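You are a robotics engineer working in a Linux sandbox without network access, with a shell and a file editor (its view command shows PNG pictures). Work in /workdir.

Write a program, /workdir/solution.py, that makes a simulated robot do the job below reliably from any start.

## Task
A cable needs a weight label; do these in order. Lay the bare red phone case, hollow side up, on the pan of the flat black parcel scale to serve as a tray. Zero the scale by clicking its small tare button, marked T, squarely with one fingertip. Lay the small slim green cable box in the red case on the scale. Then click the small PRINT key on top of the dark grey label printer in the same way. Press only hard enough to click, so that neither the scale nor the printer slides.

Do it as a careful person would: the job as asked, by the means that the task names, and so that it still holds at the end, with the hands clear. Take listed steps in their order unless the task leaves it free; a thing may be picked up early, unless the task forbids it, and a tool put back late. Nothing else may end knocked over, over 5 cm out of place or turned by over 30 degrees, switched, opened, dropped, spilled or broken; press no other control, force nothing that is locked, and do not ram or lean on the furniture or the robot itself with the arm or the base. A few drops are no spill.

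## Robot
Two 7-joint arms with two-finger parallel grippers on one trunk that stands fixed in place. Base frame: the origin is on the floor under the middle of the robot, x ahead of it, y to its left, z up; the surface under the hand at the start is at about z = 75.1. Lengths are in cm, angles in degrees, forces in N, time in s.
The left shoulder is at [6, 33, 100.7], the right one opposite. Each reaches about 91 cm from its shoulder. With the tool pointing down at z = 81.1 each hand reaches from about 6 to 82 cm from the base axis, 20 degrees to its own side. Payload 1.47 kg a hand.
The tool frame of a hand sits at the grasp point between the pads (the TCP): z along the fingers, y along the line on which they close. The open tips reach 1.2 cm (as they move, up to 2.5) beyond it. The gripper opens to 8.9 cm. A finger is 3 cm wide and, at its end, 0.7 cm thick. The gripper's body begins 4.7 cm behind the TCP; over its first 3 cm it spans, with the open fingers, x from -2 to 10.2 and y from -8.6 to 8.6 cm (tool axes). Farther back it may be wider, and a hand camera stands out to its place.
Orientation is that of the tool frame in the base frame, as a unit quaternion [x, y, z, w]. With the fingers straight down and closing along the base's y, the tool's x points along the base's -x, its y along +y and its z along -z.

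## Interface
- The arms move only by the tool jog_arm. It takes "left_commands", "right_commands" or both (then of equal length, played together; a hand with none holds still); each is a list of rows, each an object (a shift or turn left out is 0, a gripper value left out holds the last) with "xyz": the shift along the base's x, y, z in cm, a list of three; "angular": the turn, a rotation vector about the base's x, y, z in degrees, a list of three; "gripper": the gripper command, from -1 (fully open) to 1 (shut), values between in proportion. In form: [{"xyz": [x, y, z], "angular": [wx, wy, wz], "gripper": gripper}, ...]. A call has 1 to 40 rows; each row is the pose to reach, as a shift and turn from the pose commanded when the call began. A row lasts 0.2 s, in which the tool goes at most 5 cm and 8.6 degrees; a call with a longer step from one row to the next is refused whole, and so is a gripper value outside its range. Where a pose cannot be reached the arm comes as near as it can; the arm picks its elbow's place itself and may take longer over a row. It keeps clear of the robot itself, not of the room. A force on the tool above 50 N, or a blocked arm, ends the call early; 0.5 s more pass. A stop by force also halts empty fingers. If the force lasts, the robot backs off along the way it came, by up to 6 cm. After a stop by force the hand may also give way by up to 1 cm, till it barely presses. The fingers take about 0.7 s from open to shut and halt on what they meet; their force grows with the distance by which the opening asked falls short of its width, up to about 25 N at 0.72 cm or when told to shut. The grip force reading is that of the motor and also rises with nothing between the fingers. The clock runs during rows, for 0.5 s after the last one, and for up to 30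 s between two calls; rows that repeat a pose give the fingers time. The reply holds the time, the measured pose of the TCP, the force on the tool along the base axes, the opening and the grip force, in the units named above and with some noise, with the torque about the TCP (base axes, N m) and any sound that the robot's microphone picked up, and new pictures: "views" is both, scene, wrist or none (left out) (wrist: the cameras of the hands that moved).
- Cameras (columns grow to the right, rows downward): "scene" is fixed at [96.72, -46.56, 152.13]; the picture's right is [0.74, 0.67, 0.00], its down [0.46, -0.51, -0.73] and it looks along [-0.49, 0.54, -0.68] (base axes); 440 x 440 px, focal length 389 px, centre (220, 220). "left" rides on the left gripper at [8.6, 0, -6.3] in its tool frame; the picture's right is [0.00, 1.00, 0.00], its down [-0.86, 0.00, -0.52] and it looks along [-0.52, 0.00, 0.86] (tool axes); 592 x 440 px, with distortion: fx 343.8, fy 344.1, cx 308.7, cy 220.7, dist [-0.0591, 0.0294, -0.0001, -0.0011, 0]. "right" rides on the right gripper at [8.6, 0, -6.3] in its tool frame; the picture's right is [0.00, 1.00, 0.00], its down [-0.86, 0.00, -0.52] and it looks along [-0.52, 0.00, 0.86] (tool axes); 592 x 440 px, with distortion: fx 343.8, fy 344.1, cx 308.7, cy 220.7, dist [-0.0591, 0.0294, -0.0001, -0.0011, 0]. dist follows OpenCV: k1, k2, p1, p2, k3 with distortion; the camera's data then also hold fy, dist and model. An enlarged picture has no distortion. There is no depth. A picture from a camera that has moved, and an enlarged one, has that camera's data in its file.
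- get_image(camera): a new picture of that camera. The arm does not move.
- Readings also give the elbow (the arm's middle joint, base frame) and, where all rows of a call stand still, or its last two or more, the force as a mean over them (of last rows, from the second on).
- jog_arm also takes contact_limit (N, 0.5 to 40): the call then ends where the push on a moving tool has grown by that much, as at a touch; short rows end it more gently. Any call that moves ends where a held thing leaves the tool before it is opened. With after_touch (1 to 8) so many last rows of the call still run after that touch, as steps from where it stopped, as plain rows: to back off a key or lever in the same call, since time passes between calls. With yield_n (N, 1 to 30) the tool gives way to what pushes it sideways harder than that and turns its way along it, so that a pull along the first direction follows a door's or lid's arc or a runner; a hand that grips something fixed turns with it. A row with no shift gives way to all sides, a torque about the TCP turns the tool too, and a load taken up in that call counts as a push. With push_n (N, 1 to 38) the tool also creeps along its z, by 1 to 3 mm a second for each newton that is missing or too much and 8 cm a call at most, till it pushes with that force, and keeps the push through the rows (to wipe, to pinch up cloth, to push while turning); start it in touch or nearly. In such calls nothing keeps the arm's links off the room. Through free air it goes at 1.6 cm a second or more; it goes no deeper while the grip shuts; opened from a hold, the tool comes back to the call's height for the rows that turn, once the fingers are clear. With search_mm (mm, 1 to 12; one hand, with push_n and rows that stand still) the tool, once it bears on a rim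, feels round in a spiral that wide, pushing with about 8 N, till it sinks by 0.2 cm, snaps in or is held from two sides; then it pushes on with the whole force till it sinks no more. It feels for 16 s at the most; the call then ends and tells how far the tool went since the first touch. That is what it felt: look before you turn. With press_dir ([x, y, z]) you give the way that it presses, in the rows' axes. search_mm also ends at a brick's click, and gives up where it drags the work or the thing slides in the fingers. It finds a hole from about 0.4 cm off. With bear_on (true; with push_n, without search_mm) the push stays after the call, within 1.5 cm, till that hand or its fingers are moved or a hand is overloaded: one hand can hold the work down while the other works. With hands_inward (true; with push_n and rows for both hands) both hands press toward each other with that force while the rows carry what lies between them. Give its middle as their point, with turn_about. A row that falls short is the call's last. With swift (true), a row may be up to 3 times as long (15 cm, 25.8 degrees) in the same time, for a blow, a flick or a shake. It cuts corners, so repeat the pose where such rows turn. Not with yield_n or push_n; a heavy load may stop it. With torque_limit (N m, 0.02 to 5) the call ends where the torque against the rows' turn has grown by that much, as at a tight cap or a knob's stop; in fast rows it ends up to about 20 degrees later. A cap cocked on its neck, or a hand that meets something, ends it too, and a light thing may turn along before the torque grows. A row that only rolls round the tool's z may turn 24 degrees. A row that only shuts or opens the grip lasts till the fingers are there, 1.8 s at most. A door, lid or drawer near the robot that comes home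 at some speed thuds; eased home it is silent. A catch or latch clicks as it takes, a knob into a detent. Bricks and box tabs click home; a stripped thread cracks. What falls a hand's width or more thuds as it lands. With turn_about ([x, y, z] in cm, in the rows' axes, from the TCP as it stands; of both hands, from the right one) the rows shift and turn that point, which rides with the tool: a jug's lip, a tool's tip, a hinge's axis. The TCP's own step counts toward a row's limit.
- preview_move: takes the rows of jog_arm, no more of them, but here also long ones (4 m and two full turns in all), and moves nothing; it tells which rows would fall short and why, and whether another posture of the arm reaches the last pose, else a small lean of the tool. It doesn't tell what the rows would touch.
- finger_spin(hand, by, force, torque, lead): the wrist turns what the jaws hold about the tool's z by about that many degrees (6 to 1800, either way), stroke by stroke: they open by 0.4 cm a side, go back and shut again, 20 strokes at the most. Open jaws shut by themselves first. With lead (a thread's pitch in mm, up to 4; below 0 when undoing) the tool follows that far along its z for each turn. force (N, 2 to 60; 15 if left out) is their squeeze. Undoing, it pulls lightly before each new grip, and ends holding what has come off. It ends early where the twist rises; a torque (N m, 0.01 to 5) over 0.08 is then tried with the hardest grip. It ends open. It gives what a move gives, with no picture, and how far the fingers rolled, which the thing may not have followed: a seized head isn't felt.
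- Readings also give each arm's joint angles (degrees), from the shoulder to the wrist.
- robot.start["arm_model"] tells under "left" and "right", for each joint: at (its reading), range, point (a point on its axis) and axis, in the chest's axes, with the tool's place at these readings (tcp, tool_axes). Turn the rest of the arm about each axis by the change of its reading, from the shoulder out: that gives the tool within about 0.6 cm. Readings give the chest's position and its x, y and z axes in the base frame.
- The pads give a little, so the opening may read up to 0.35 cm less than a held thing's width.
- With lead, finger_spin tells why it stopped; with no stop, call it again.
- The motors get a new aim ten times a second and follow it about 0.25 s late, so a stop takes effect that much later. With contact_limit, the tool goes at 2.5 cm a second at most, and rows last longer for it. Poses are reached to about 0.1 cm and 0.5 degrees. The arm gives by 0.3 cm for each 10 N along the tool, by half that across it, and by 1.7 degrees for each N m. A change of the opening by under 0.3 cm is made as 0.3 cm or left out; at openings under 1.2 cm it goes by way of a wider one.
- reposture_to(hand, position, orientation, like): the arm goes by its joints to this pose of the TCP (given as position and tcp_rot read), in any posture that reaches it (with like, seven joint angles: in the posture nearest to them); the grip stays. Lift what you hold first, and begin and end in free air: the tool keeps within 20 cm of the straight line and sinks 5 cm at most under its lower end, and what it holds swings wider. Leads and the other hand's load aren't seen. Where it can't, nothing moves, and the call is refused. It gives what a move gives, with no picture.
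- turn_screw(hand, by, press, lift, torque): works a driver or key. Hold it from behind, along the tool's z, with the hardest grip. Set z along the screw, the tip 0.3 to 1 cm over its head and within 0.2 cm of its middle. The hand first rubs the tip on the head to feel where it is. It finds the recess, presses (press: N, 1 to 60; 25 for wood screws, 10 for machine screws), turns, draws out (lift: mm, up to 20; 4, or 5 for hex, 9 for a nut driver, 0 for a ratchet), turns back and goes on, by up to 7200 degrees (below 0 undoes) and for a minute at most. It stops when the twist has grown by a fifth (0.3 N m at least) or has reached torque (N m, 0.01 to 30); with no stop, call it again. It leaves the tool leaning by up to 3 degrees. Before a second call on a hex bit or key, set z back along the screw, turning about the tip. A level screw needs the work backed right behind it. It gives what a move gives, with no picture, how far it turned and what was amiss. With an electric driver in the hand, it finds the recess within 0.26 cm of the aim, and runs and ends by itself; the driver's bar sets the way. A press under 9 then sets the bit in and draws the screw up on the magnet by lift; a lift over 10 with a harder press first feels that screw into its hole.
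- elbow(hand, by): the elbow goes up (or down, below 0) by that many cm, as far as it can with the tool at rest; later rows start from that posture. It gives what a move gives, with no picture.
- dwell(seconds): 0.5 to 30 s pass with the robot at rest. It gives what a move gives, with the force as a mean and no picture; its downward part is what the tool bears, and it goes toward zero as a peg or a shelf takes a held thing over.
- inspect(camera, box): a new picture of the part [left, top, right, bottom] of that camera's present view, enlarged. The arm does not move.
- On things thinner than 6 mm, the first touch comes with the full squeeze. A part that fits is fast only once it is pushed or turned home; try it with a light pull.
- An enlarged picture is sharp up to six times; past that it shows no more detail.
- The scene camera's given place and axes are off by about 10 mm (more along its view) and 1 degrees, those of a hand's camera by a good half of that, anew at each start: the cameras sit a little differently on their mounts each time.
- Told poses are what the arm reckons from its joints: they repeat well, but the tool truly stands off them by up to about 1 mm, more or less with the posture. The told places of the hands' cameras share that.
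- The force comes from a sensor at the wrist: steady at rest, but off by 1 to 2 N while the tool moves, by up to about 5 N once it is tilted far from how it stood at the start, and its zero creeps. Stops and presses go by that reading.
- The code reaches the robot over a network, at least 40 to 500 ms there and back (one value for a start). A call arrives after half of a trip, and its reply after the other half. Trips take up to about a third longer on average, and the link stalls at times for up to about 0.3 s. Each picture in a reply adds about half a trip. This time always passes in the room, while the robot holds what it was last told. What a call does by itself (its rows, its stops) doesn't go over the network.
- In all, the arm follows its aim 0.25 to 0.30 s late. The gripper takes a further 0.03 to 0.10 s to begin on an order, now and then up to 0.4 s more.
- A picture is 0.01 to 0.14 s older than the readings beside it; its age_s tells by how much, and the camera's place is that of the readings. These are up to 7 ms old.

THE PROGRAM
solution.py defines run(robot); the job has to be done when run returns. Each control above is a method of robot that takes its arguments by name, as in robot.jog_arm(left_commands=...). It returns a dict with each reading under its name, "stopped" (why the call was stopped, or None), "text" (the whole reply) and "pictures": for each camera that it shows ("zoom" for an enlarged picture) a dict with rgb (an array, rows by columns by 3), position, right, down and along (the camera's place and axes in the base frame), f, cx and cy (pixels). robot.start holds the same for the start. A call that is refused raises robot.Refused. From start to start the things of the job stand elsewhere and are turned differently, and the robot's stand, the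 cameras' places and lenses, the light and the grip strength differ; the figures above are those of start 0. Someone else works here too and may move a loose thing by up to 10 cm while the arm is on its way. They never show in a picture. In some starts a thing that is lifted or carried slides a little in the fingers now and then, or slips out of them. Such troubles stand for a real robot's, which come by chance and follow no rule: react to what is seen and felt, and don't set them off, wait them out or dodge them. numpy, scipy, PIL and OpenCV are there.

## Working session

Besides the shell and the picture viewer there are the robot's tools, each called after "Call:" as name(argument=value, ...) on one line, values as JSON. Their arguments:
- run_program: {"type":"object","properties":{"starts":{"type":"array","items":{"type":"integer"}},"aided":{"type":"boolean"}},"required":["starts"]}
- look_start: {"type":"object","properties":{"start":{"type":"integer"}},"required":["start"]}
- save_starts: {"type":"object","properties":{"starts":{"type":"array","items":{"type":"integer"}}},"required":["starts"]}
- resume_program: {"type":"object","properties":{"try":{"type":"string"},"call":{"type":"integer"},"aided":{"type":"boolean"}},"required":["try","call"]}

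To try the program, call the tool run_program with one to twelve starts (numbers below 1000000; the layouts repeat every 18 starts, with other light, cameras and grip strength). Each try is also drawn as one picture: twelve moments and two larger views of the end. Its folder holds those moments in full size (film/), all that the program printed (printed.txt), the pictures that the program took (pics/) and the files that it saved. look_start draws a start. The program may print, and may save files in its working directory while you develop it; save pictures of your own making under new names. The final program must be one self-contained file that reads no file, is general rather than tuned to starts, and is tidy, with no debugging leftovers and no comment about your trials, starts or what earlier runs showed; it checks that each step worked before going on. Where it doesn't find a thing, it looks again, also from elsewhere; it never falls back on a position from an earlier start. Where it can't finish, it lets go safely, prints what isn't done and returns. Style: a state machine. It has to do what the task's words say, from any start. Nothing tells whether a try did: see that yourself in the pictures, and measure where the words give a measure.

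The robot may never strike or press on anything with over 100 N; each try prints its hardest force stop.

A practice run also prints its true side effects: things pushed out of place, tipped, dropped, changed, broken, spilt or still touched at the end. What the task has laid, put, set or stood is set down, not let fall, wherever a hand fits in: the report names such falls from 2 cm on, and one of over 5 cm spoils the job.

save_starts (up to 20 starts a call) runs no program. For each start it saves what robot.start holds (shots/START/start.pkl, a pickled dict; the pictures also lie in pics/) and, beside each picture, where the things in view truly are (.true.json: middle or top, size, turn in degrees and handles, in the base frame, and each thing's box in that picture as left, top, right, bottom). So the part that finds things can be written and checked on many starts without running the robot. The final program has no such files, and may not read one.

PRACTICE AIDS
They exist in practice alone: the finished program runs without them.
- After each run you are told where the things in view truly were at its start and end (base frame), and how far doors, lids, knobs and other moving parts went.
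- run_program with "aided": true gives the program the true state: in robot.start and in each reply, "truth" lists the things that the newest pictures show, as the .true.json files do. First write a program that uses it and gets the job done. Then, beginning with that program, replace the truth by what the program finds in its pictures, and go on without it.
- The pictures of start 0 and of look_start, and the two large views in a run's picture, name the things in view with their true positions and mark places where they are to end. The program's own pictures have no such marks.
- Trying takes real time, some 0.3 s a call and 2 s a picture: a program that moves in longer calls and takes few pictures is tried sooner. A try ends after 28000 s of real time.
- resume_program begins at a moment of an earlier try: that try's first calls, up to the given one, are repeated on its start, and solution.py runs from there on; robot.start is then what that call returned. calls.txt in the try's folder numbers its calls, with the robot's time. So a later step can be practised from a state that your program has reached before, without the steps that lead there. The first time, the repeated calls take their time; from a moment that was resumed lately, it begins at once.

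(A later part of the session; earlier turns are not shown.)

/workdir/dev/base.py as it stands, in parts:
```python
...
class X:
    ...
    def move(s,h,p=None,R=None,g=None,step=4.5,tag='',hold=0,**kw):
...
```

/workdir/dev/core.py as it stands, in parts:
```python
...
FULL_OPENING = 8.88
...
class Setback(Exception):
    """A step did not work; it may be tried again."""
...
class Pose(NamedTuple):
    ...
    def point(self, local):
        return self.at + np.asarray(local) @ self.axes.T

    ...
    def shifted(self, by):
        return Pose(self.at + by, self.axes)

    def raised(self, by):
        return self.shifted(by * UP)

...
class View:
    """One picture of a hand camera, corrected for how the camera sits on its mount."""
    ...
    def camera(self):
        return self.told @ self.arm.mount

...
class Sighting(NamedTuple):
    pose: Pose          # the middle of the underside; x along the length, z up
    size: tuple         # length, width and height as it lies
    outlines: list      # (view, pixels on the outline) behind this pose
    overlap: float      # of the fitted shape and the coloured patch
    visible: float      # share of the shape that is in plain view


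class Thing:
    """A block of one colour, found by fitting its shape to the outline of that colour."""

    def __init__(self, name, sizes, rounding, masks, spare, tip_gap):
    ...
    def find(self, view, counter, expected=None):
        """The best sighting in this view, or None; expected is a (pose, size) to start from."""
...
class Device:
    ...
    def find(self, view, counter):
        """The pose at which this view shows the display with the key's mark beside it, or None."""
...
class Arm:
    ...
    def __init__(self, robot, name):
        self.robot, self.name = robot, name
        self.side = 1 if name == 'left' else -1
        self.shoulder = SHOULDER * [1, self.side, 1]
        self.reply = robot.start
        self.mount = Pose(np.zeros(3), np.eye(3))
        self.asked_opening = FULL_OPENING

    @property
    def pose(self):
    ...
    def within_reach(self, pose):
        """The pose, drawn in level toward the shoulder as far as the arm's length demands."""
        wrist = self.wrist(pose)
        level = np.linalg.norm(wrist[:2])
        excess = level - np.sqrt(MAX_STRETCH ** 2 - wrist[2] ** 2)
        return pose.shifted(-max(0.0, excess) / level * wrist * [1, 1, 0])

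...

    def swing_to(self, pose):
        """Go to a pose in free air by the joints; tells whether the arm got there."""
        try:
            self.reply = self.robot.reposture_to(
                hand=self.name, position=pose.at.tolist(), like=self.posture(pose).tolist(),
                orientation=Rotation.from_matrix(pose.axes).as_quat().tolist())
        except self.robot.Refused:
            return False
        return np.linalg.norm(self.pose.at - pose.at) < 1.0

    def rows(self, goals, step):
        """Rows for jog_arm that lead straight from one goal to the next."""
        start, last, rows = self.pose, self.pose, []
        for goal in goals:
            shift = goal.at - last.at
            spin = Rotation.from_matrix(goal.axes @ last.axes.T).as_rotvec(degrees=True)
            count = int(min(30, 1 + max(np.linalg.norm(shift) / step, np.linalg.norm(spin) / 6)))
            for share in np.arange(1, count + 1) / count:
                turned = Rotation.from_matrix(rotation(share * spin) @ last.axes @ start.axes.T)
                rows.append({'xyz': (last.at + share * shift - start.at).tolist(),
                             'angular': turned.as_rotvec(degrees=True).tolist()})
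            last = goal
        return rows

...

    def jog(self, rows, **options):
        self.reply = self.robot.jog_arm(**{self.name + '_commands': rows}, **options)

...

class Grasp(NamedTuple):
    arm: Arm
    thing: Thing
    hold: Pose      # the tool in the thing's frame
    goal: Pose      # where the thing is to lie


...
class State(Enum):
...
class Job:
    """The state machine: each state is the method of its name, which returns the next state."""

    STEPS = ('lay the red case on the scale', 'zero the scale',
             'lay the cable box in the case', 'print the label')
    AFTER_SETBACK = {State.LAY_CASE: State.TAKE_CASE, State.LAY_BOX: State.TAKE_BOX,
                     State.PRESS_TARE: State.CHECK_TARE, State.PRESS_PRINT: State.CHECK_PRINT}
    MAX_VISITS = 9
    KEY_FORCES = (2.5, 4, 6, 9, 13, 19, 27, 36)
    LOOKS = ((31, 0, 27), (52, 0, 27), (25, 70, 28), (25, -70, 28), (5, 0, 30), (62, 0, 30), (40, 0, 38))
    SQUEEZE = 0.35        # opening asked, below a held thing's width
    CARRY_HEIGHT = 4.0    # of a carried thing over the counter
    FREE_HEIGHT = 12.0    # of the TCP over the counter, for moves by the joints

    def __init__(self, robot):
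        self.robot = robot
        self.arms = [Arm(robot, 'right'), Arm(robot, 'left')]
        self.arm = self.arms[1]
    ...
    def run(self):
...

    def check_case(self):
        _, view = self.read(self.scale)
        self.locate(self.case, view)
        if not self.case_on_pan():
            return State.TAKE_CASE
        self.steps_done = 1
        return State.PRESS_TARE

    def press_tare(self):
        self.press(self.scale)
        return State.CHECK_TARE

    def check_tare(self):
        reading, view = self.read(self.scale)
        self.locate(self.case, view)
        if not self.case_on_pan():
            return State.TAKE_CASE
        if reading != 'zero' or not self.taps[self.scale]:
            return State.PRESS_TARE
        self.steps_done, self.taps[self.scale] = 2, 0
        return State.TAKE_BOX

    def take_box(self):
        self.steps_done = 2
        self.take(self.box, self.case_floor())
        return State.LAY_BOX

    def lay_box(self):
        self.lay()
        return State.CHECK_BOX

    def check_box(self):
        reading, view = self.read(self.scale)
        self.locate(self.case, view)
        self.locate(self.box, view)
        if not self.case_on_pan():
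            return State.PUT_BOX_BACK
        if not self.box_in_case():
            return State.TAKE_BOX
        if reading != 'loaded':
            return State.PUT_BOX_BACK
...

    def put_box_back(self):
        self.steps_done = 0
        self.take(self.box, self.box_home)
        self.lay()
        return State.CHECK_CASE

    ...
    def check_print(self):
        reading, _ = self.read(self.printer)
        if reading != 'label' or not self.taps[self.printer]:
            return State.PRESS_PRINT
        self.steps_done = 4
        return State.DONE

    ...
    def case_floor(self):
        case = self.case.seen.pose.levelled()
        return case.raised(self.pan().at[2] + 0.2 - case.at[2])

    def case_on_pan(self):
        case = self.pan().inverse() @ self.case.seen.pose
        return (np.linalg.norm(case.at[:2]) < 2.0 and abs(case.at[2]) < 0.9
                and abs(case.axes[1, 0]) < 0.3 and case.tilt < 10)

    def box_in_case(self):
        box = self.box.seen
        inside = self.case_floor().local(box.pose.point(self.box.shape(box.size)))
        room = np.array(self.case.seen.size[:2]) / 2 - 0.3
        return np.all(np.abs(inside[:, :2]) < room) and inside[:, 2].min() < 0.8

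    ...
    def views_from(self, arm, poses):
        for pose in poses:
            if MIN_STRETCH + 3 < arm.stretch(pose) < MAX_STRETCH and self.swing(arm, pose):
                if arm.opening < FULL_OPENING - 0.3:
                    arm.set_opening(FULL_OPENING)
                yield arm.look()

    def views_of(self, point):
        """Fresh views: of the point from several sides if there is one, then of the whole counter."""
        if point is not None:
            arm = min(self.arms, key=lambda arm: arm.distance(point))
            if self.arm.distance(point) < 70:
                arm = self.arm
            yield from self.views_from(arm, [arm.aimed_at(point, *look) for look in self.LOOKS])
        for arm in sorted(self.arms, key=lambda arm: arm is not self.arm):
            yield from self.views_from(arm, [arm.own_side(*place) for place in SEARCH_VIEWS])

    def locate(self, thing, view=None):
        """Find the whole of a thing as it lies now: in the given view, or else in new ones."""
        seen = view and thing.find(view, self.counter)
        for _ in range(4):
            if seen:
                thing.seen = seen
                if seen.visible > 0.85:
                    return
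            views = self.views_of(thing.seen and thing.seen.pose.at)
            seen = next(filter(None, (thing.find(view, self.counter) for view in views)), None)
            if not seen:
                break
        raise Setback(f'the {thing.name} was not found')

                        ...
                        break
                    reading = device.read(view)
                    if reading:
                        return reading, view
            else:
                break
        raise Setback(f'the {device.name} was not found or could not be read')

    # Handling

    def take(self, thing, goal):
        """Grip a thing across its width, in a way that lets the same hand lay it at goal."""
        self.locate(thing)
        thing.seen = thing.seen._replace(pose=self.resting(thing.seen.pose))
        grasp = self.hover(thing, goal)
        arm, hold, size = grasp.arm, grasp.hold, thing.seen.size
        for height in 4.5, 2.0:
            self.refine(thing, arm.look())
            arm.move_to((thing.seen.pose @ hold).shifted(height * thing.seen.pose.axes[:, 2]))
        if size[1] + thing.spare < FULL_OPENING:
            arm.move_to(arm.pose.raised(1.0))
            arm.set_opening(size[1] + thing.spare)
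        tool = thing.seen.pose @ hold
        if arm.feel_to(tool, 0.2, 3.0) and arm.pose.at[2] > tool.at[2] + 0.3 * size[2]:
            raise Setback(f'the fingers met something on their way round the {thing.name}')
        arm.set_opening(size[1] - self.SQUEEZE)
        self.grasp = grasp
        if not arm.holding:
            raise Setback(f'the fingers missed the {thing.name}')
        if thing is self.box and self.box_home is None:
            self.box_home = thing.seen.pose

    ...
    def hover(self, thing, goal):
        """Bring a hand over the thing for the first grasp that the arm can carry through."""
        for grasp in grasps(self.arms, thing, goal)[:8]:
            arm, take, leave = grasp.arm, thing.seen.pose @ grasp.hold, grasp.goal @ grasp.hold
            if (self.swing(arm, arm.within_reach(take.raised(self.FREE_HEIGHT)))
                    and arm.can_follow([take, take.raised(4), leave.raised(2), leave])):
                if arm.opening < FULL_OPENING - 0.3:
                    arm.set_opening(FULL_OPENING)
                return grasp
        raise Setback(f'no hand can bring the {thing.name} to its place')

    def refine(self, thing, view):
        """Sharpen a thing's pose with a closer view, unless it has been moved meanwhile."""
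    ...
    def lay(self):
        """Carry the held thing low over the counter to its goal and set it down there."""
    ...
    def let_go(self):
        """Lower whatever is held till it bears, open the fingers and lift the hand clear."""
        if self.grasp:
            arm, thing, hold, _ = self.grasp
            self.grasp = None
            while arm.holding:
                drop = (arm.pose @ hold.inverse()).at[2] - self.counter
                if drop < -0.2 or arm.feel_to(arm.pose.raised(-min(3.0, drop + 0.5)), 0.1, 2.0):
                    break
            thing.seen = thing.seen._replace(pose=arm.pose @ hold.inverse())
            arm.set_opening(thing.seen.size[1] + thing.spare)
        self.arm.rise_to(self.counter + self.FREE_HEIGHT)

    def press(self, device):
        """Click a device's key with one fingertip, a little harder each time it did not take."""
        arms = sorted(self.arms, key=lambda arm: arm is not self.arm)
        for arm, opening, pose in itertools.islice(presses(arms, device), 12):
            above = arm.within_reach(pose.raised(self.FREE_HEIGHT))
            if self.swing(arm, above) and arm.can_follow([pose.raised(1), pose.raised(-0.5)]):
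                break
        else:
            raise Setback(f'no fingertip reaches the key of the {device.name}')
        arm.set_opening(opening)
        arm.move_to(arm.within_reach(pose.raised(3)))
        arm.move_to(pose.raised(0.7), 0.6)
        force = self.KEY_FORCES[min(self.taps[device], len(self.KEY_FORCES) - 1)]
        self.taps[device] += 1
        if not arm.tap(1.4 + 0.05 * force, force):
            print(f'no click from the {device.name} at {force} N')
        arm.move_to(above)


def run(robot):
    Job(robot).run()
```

```bash
cd /workdir; sed -n '/SURVEYED/,$p' runs/005_start4/trace.txt | cut -c1-200 | head -48; for s in 0 14; do echo; grep -E "SURVEYED|real" runs/005_start$s/trace.txt; grep -B5 -A3 -E "STATE PRESS" runs/005_start$s/trace.txt | sed 's/stopped in row \([0-9]*\).*the commanded[a-z ]*/STOP\1/' | cut -c1-200; done
```

```text
SURVEYED counter 74.70
   23 rep l t 41.7 [31.09, 12.94, 94.27] [38, -32, 0, 152, 0, 56, 0] F [-0.1, -0.8, 0.1] w 8.88 0.1    
   24 jog l t 42.5 [31.12, 12.96, 94.31] [38, -32, 0, 152, 0, 56, 0] F [0.0, -0.8, -0.3] w 8.88 0.1 PIC   
 find red case [27.18 15.88 74.48] yaw 73.2 tilt 2.8 (16.4, 8.0, 1.1) ov 0.99 vis 1.00
   25 rep l t 44.7 [27.17, 15.89, 88.49] [39, -35, 0, 162, 0, 52, -68] F [0.1, -0.3, -0.1] w 8.88 0.1    
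   26 preview every row is in reach
   27 jog l t 45.6 [27.19, 15.89, 88.5] [39, -35, 0, 162, 0, 52, -68] F [0.1, -0.3, -0.4] w 8.88 0.0 PIC   
 find red case [27.38 15.89 74.57] yaw 73.5 tilt 0.1 (16.4, 8.0, 1.1) ov 0.99 vis 1.00
 refined case [27.35 15.83 74.7 ] yaw 73.6 tilt 0.0 | box [26.69 31.84 74.16] yaw 75.5 tilt 0.5
   28 jog l t 46.9 [27.33, 15.83, 81.04] [39, -21, 0, 167, 0, 34, -68] F [0.3, -0.9, -0.1] w 8.88 0.1    
   29 jog l t 47.6 [27.34, 15.87, 81.03] [39, -21, 0, 167, 0, 34, -68] F [0.1, -0.6, 0.0] w 8.88 0.1 PIC   
 find red case [27.36 15.9  74.56] yaw 73.5 tilt 0.3 (16.4, 8.0, 1.1) ov 0.99 vis 1.00
 refined case [27.35 15.86 74.7 ] yaw 73.5 tilt 0.0 | box [26.69 31.84 74.16] yaw 75.5 tilt 0.5
   30 jog l t 48.9 [27.29, 15.85, 78.44] [39, -15, 0, 168, 0, 27, -68] F [0.0, -0.3, -0.9] w 8.88 0.0    
   31 jog l t 51.5 [27.43, 15.78, 76.53] [39, -9, 0, 168, 0, 21, -68] F [-0.1, -0.3, 0.2] w 8.88 0.0  CL  
   32 jog l t 53.1 [27.44, 15.79, 76.56] [39, -10, -1, 168, 1, 21, -69] F [0.2, -0.3, 0.1] w 7.99 17.9    
STATE TAKE_CASE -> LAY_CASE
   33 jog l t 54.4 [27.34, 15.89, 80.58] [39, -20, 0, 168, 0, 32, -67] F [-0.2, -0.1, -0.1] w 7.64 0.1   stopped in row 4 (left hand): the held thing left the tool; the commanded pose is now the measu
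   34 jog l t 55.2 [27.35, 15.89, 80.58] [39, -20, 0, 168, 0, 32, -67] F [0.0, 0.0, -0.3] w 7.64 0.1 PIC   
SETBACK lay_case the red case slipped out of the fingers
   35 jog l t 56.7 [27.34, 15.89, 80.58] [39, -20, 0, 168, 0, 32, -67] F [-0.2, 0.1, -0.3] w 8.88 0.1    
   36 jog l t 58.1 [27.34, 15.92, 86.73] [39, -32, 0, 164, 0, 48, -67] F [0.5, 0.0, -0.2] w 8.88 0.0    
   37 rep l t 60.2 [31.36, 12.64, 98.69] [38, -34, 0, 145, 0, 64, 0] F [0.1, -0.3, -0.2] w 8.88 0.0    
   38 jog l t 61.0 [31.36, 12.64, 98.66] [38, -34, 0, 145, 0, 64, 0] F [-0.1, -0.1, -0.1] w 8.88 0.0 PIC   
 find red case [27.   15.95 74.6 ] yaw 73.8 tilt 2.8 (16.4, 8.0, 1.1) ov 0.99 vis 1.00
   39 rep l t 63.2 [26.96, 15.95, 88.5] [40, -35, -1, 162, 0, 53, -67] F [-0.2, -0.2, 0.4] w 8.88 0.1    
   40 preview every row is in reach
   41 jog l t 64.1 [26.97, 15.95, 88.51] [40, -35, -1, 162, 0, 53, -67] F [-0.3, -0.2, 0.1] w 8.88 0.1 PIC   
 find red case [27.09 16.01 74.47] yaw 74.2 tilt 0.3 (16.4, 8.0, 1.1) ov 0.99 vis 1.00
 refined case [27.07 15.95 74.7 ] yaw 74.2 tilt 0.0 | box [26.69 31.84 74.16] yaw 75.5 tilt 0.5
   42 jog l t 65.6 [27.07, 15.96, 80.98] [39, -22, 0, 168, 0, 34, -67] F [-0.1, -0.4, 0.3] w 8.88 0.1    
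   43 jog l t 66.4 [27.08, 15.96, 81.03] [39, -22, 0, 168, 0, 34, -67] F [-0.2, -0.2, 0.1] w 8.88 0.0 PIC   
 find red case [27.13 16.03 74.59] yaw 74.1 tilt 0.3 (16.4, 8.0, 1.1) ov 0.99 vis 1.00
 refined case [27.09 15.99 74.7 ] yaw 74.2 tilt 0.0 | box [26.69 31.84 74.16] yaw 75.5 tilt 0.5
   44 jog l t 67.5 [27.09, 15.99, 78.5] [39, -16, 0, 169, 0, 27, -66] F [-0.4, -0.6, 0.0] w 8.88 0.0    
   45 jog l t 70.1 [27.08, 15.96, 76.47] [39, -10, 0, 169, 0, 21, -66] F [-0.1, -0.2, -0.3] w 8.88 0.0  CL  
   46 jog l t 71.7 [27.08, 15.97, 76.48] [39, -10, 0, 169, 0, 21, -66] F [0.1, -0.3, 0.2] w 7.99 18.0    
STATE TAKE_CASE -> LAY_CASE
   47 jog l t 73.1 [27.1, 15.98, 80.56] [39, -21, 0, 168, 0, 32, -66] F [-0.4, -0.5, -0.1] w 7.99 17.7    
   48 jog l t 73.9 [27.07, 16.0, 80.52] [39, -21, 0, 168, 0, 32, -66] F [-0.3, -0.5, 0.0] w 7.99 17.7 PIC   
 find red case [27.09 16.06 78.63] yaw 74.1 tilt 0.3 (16.4, 8.0, 1.1) ov 1.00 vis 0.91
 hold [0.   0.   1.81] yaw 180.0 tilt 0.0
   49 jog l t 76.8 [46.79, -3.03, 80.43] [40, 26, 1, 111, -1, 42, -44] F [-0.2, -0.3, -0.1] w 7.99 17.9    
   50 jog l t 77.6 [46.8, -3.14, 80.55] [40, 26, 1, 110, -1, 43, -44] F [0.1, -0.3, -0.4] w 7.99 17.5 PIC   
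 find red case [46.76 -3.05 78.7 ] yaw 93.6 tilt 0.4 (16.4, 8.0, 1.1) ov 1.00 vis 0.91
 hold [0.   0.   1.81] yaw 180.0 tilt 0.0
   51 jog l t 78.7 [46.62, -2.97, 79.46] [40, 27, 1, 111, -1, 42, -44] F [0.2, -0.4, 0.1] w 7.99 17.8    
   52 jog l t 82.0 [46.65, -2.98, 78.33] [40, 28, 1, 111, -1, 40, -44] F [-0.2, 0.0, 0.3] w 7.99 17.9  CL stopped in row 14 (left hand): the force on the tool changed by as much as was asked; the comm

SURVEYED counter 75.09
real 145.2362928390503
   48 jog r t 75.3 [33.36, -18.04, 90.39] [29, -27, -1, 153, 0, 54, -90] F [-0.2, 0.0, -0.7] w 8.88 0.2    
   49 jog r t 76.7 [33.31, -17.96, 81.34] [30, -13, -1, 160, 0, 34, -90] F [-0.1, -0.5, -0.5] w 8.88 0.0    
   50 jog r t 78.1 [33.43, -18.09, 79.08] [29, -9, 0, 161, -1, 28, -89] F [0.4, -0.5, -0.7] w 8.88 0.1    
   51 jog r t 82.9 [33.41, -18.11, 80.65] [29, -12, 0, 161, -1, 31, -89] F [0.1, -0.5, -1.0] w 8.88 0.1  CL  {'a touch in row 17; it went on from row 23': '', 'heard': 'click'}
   52 jog r t 84.4 [33.39, -18.01, 90.38] [30, -27, -1, 154, 0, 53, -90] F [0.1, -0.6, -0.8] w 8.88 0.1    
STATE PRESS_TARE -> CHECK_TARE
   53 rep r t 87.0 [41.4, -13.55, 94.29] [28, -28, 1, 161, 1, 17, -1] F [-1.7, -1.1, -2.8] w 8.88 0.0    
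   54 jog r t 87.7 [41.4, -13.54, 94.32] [28, -28, 1, 161, 1, 17, -1] F [-2.2, -0.9, -2.9] w 8.88 0.1 PIC   
 find scale None
--
   96 jog r t 150.4 [84.27, -1.66, 93.83] [21, 63, 2, 40, -2, 41, -89] F [-2.1, -0.9, -2.7] w 8.83 0.0    
   97 jog r t 151.9 [84.64, -1.44, 84.83] [21, 70, 2, 41, -3, 33, -89] F [-2.4, -1.1, -2.7] w 8.83 0.1    
   98 jog r t 153.3 [84.53, -1.47, 82.37] [21, 73, 3, 41, -3, 31, -89] F [-2.3, -1.1, -3.2] w 8.83 0.1    
   99 jog r t 157.8 [84.59, -1.45, 84.2] [21, 71, 3, 40, -3, 33, -89] F [-2.5, -1.1, -2.4] w 8.83 0.0  CL  {'a touch in row 15; it went on from row 23': '', 'heard': 'click'}
   100 jog r t 159.5 [84.22, -1.67, 93.86] [20, 63, 3, 40, -4, 41, -89] F [-1.7, -1.3, -2.6] w 8.83 0.2    
STATE PRESS_PRINT -> CHECK_PRINT
   101 rep r t 162.3 [30.94, -57.98, 110.0] [-43, -24, -1, 118, 0, 86, 1] F [0.1, -0.6, -0.2] w 8.83 0.0    
   102 rep l t 165.5 [77.81, 6.49, 98.12] [20, 34, 0, 94, -1, 0, 1] F [0.1, -0.4, -1.2] w 8.88 0.1    
   103 jog l t 167.0 [77.76, 6.37, 98.12] [20, 34, 0, 94, -1, 1, 1] F [0.6, -0.2, -1.0] w 8.88 0.1 PIC   

SURVEYED counter 74.58
real 190.40952110290527
   70 jog r t 118.5 [32.0, -29.98, 89.82] [8, -39, -1, 162, -1, 57, -90] F [-0.2, 0.3, 0.1] w 8.88 0.0    
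   71 jog r t 120.0 [32.02, -29.96, 80.87] [8, -24, -2, 170, -2, 34, -89] F [0.0, -0.1, -0.1] w 8.88 0.1    
   72 jog r t 121.5 [32.04, -29.88, 78.52] [8, -18, -2, 171, -1, 27, -89] F [-0.2, -0.1, 0.2] w 8.88 0.0    
   73 jog r t 127.0 [31.97, -29.92, 79.99] [8, -22, -2, 170, -1, 31, -89] F [-0.4, 0.2, -0.1] w 8.88 0.1  CL  {'a touch in row 19; it went on from row 23': '', 'heard': 'click'}
   74 jog r t 128.5 [32.09, -29.95, 89.87] [9, -39, -2, 162, -2, 57, -88] F [-0.1, 0.2, 0.0] w 8.88 0.1    
STATE PRESS_TARE -> CHECK_TARE
   75 rep r t 131.1 [39.56, -25.14, 93.8] [13, -45, 0, 171, 0, 23, 0] F [-1.2, -0.5, -0.3] w 8.88 0.0    
   76 jog r t 131.9 [39.55, -25.15, 93.79] [13, -45, 0, 171, 0, 23, 0] F [-1.2, -0.5, -0.3] w 8.88 0.0 PIC   
 find scale [ 36.63 -29.37  76.63] yaw -88.8 tilt 0.0
--
   112 jog r t 189.7 [79.32, -8.7, 94.76] [17, 58, 5, 39, -4, 66, -89] F [-0.9, 0.0, 0.1] w 8.88 0.0    
   113 jog r t 191.2 [80.8, -8.21, 85.92] [17, 65, 5, 40, -5, 57, -88] F [-0.8, -0.3, 1.0] w 8.88 0.1    
   114 jog r t 192.8 [80.77, -8.19, 83.24] [16, 66, 5, 42, -5, 54, -88] F [-1.0, 0.1, 0.1] w 8.88 0.1    
   115 jog r t 197.4 [80.81, -8.18, 85.09] [18, 66, 1, 39, 0, 57, -90] F [-0.7, 0.0, -0.6] w 8.88 0.0  CL  {'a touch in row 14; it went on from row 23': ''}
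   116 jog r t 199.1 [79.35, -8.7, 94.73] [18, 57, 1, 39, -1, 66, -90] F [-1.1, 0.1, 0.2] w 8.88 0.1    
STATE PRESS_PRINT -> CHECK_PRINT
   117 rep r t 201.7 [79.55, -5.64, 100.12] [21, 44, -1, 60, 1, 45, 0] F [-1.2, -0.4, 0.0] w 8.88 0.0    
   118 jog r t 202.6 [79.54, -5.62, 100.17] [21, 44, -1, 60, 1, 45, 0] F [-1.4, -0.3, 0.0] w 8.88 0.0 PIC   
 find printer [85.42 -6.69 83.03] yaw -88.9 tilt 0.0
--
   121 jog r t 206.8 [79.34, -8.73, 94.76] [17, 57, 4, 40, -3, 65, -89] F [-0.9, 0.1, 0.2] w 8.88 0.1    
   122 jog r t 208.4 [80.7, -8.19, 85.81] [17, 65, 4, 40, -4, 57, -89] F [-1.2, -0.2, 0.4] w 8.88 0.1    
   123 jog r t 209.9 [80.92, -8.2, 83.46] [17, 68, 4, 39, -4, 55, -89] F [-1.1, -0.2, 0.1] w 8.88 0.1    
   124 jog r t 215.6 [80.93, -8.22, 85.0] [17, 67, 4, 38, -4, 57, -89] F [-0.9, -0.3, 0.5] w 8.88 0.0  CL  {'a touch in row 21; it went on from row 24': '', 'heard': 'click'}
   125 jog r t 217.2 [79.26, -8.75, 94.8] [17, 57, 4, 39, -4, 66, -89] F [-1.0, 0.1, 0.9] w 8.88 0.0    
STATE PRESS_PRINT -> CHECK_PRINT
   126 rep r t 219.9 [79.51, -5.62, 100.23] [20, 44, 0, 60, 0, 45, 0] F [-1.5, -0.1, 0.0] w 8.88 0.2    
   127 jog r t 220.8 [79.51, -5.63, 100.24] [20, 44, 0, 60, 0, 45, 0] F [-1.5, -0.2, 0.0] w 8.88 0.0 PIC   
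 find printer [85.45 -6.68 83.03] yaw -88.5 tilt 0.0
```

View /workdir/runs/005_start0/film.png

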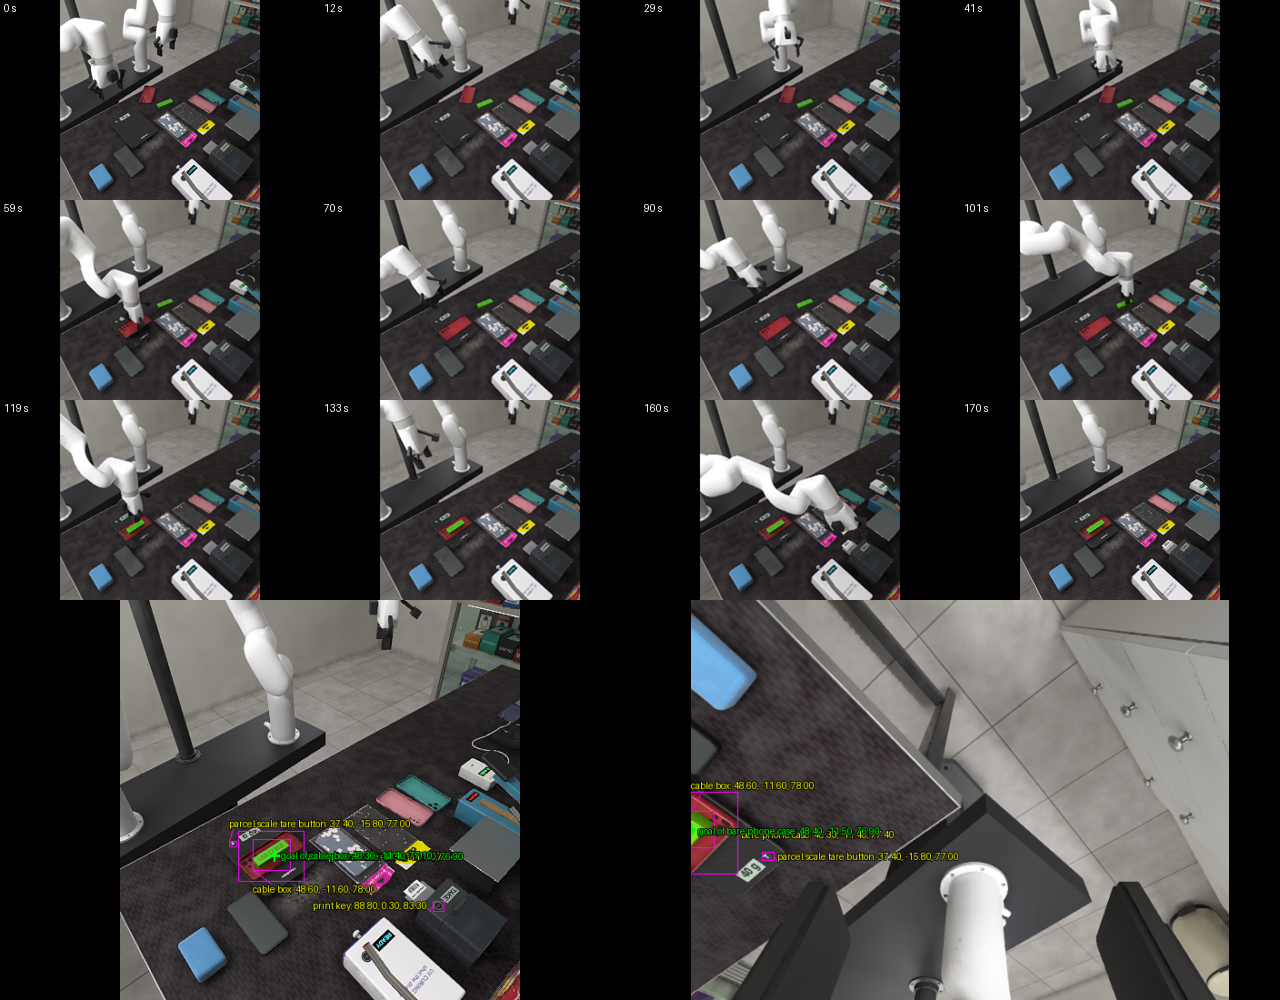

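```bash
cd /workdir; cat > dev/ed.py <<'E'
def edit(pairs,f='dev/core.py'):
    s=open(f).read()
    for p in pairs:
        if len(p)==2:
            assert s.count(p[0])==1,(s.count(p[0]),p[0]); s=s.replace(*p)
        else:
            assert s.count(p[0])==1,(s.count(p[0]),p[0]); i=s.index(p[0]); j=s.index(p[1],i+len(p[0])); s=s[:i]+p[2]+s[j:]
    open(f,'w').write(s)
E
cat > dev/e.py <<'E'
from ed import edit
edit([
("""        self.asked_opening = FULL_OPENING

""","""        self.aim = self.pose      # as last commanded; rows count from it
        self.asked_opening = FULL_OPENING
        self.view = None          # the last picture, till the hand moves again

"""),
("""            return False
        return np.linalg.norm(self.pose.at - pose.at) < 1.0
""","""            return False
        return self.arrived(pose)
"""),
("    def swing_to(self, pose):","""    def arrived(self, goal):
        \"\"\"Note the outcome of a move; tells whether it went through to goal.\"\"\"
        through = (self.reply['stopped'] is None and 'out of reach' not in self.reply['text']
                   and np.linalg.norm(self.pose.at - goal.at) < 3)
        self.aim, self.view = goal if through else self.pose, None
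        return through

    def swing_to(self, pose):"""),
("start, last, rows = self.pose, self.pose, []","start, last, rows = self.aim, self.aim, []"),
("    def jog(self, rows, **options):","class Grasp(",'''    def jog(self, rows, goal, **options):
        self.reply = self.robot.jog_arm(**{self.name + '_commands': rows}, **options)
        return self.arrived(goal)

    def move_to(self, goal, step=2.5):
        if not self.jog(self.rows([goal], step), goal):
            raise Setback(self.reply['stopped'] or f'a pose is out of reach of the {self.name} hand')

    def feel_to(self, goal, step, force):
        """Go slowly toward goal; tells whether a touch ended the move."""
        return not self.jog(self.rows([goal], step), goal, contact_limit=force)

    def nudge_down(self, depth):
        """Sink a little and come to rest: (upward force on the tool, whether a click was heard)."""
        self.jog([{'xyz': [0, 0, -depth]}] * 2, self.aim.raised(-depth))
        force = self.reply.get(self.name + '_mean force', self.reply[self.name + '_wrist_force'])
        return force[2], 'click' in str(self.reply.get('heard', ''))

    def set_opening(self, opening):
        opening = min(opening, FULL_OPENING)
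        if opening != self.asked_opening:
            self.asked_opening = opening
            self.jog([{'gripper': 1 - 2 * opening / FULL_OPENING}] * 3, self.aim)

    def rise_to(self, height):
        rise = height - self.aim.at[2]
        if rise > 0.5:
            goals = [self.aim.raised(min(2.5, rise)), self.within_reach(self.aim.raised(rise))]
            self.jog(self.rows(goals, 2.0), goals[-1])

    def look(self):
        self.jog([{'xyz': [0, 0, 0]}], self.aim, views='wrist')
        self.view = View(self.reply['pictures'][self.name], self)
        return self.view


'''),
("State.LAY_CASE: State.TAKE_CASE, State.LAY_BOX: State.TAKE_BOX,","State.LAY_CASE: State.CHECK_CASE, State.LAY_BOX: State.CHECK_BOX,"),
("    KEY_FORCES = (2.5, 4, 6, 9, 13, 19, 27, 36)\n","    KEY_FORCES = (6, 12, 22, 36)     # at which to give up waiting for the click, try by try\n"),
("    def check_case(self):","    def put_box_back",'''    def check_case(self):
        self.locate(self.case)
        if self.case_on_pan():
            self.read(self.scale)
        if not self.case_on_pan():
            return State.TAKE_CASE
        self.steps_done = 1
        return State.PRESS_TARE

    def press_tare(self):
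        self.press(self.scale)
        return State.CHECK_TARE

    def check_tare(self):
        reading = self.read(self.scale)
        self.locate(self.case)
        if not self.case_on_pan():
            return State.TAKE_CASE
        if reading != 'zero' or not self.taps[self.scale]:
            return State.PRESS_TARE
        self.steps_done, self.taps[self.scale] = 2, 0
        return State.TAKE_BOX

    def take_box(self):
        self.steps_done = 2
        self.take(self.box, self.case_floor())
        return State.LAY_BOX

    def lay_box(self):
        self.lay()
        return State.CHECK_BOX

    def check_box(self):
        self.locate(self.box)
        self.locate(self.case)
        if not self.case_on_pan():
            return State.PUT_BOX_BACK
        if not self.box_in_case():
            return State.TAKE_BOX
        if self.read(self.scale) != 'loaded' or not self.case_on_pan():
            return State.PUT_BOX_BACK
        self.steps_done = 3
        return State.CHECK_PRINT

'''),
("""        reading, _ = self.read(self.printer)
        if reading != 'label' or""","""        if self.read(self.printer) != 'label' or"""),
("""                if arm.opening < FULL_OPENING - 0.3:
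                    arm.set_opening(FULL_OPENING)
                yield""","""                arm.set_opening(FULL_OPENING)
                yield"""),
("""                if arm.opening < FULL_OPENING - 0.3:
                    arm.set_opening(FULL_OPENING)
                return grasp""","""                return grasp"""),
("""        if point is not None:
            arm = min(""","""        if point is not None:
            if self.arm.view and np.linalg.norm((self.arm.view.camera.at - point)[:2]) < 10:
                yield self.arm.view
            arm = min("""),
("    def locate(self, thing, view=None):","    # Handling",'''    def locate(self, thing):
        """Find the whole of a thing as it lies now; a glimpse elsewhere draws the eye there."""
        for _ in range(4):
            focus = thing.seen and thing.seen.pose.at
            for seen in filter(None, (thing.find(view, self.counter) for view in self.views_of(focus))):
                thing.seen = seen
                if focus is None or np.linalg.norm(seen.pose.at - focus) > (12 if seen.whole else 3):
                    self.arm.view = None
                    break
                if seen.whole:
                    return
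            else:
                break
        raise Setback(f'the {thing.name} was not found')

    def read(self, device):
        """Find a device as it stands now and read it; a glimpse elsewhere draws the eye there."""
        for _ in range(4):
            focus = device.pose and device.pose.point(device.FOCUS)
            for view in self.views_of(focus):
                pose = device.find(view, self.counter)
                if pose:
                    device.pose = pose
                    if focus is None or np.linalg.norm(pose.point(device.FOCUS) - focus) > 4:
                        break
                    reading = device.read(view)
                    if reading:
                        return reading
            else:
                break
        raise Setback(f'the {device.name} was not found or could not be read')

'''),
("""    visible: float      # share of the shape that is in plain view
""","""    visible: float      # share of the shape that is in plain view

    @property
    def whole(self):
        return self.visible > 0.85
"""),
("        for height in 4.5, 2.0:","        if arm.feel_to(tool",'''        for height, opening in (4.5, FULL_OPENING), (size[2] + 0.6, size[1] + thing.spare):
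            self.refine(thing, arm.look())
            tool = thing.seen.pose @ hold
            arm.set_opening(opening)
            arm.move_to(tool.shifted(height * thing.seen.pose.axes[:, 2]))
'''),
("arm.feel_to(arm.pose.raised(-min(3.0, drop + 0.5)), 0.1, 2.0)","arm.feel_to(arm.aim.raised(-min(3.0, drop + 0.5)), 0.1, 2.0)"),
('''"""Click a device's key with one fingertip, a little harder each time it did not take."""''','''"""Push a device's key straight down with one fingertip, in small steps till it clicks."""'''),
("        arm.move_to(pose.raised(0.7), 0.6)","def run(robot)",'''        arm.move_to(pose.raised(0.6), 0.6)
        limit = self.KEY_FORCES[min(self.taps[device], len(self.KEY_FORCES) - 1)]
        self.taps[device] += 1
        free, clicked = arm.nudge_down(0.15)
        for _ in range(30):
            force, clicked = arm.nudge_down(0.15)
            if clicked or force - free > limit or arm.pose.at[2] < pose.at[2] - 1.0:
                break
        if clicked:
            arm.nudge_down(0.12)    # the rest of the key's travel
        else:
            print(f'no click from the {device.name} at {force - free:.1f} N')
        arm.move_to(pose.raised(1))
        arm.move_to(above)


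'''),
("free, clicked = arm.nudge_down(0.15)","free, _ = arm.nudge_down(0.15)"),
])
E
python3 dev/e.py; cat dev/core.py dev/wrap.py > solution.py; python3 -c "import solution"
```

```text
(no output)
```

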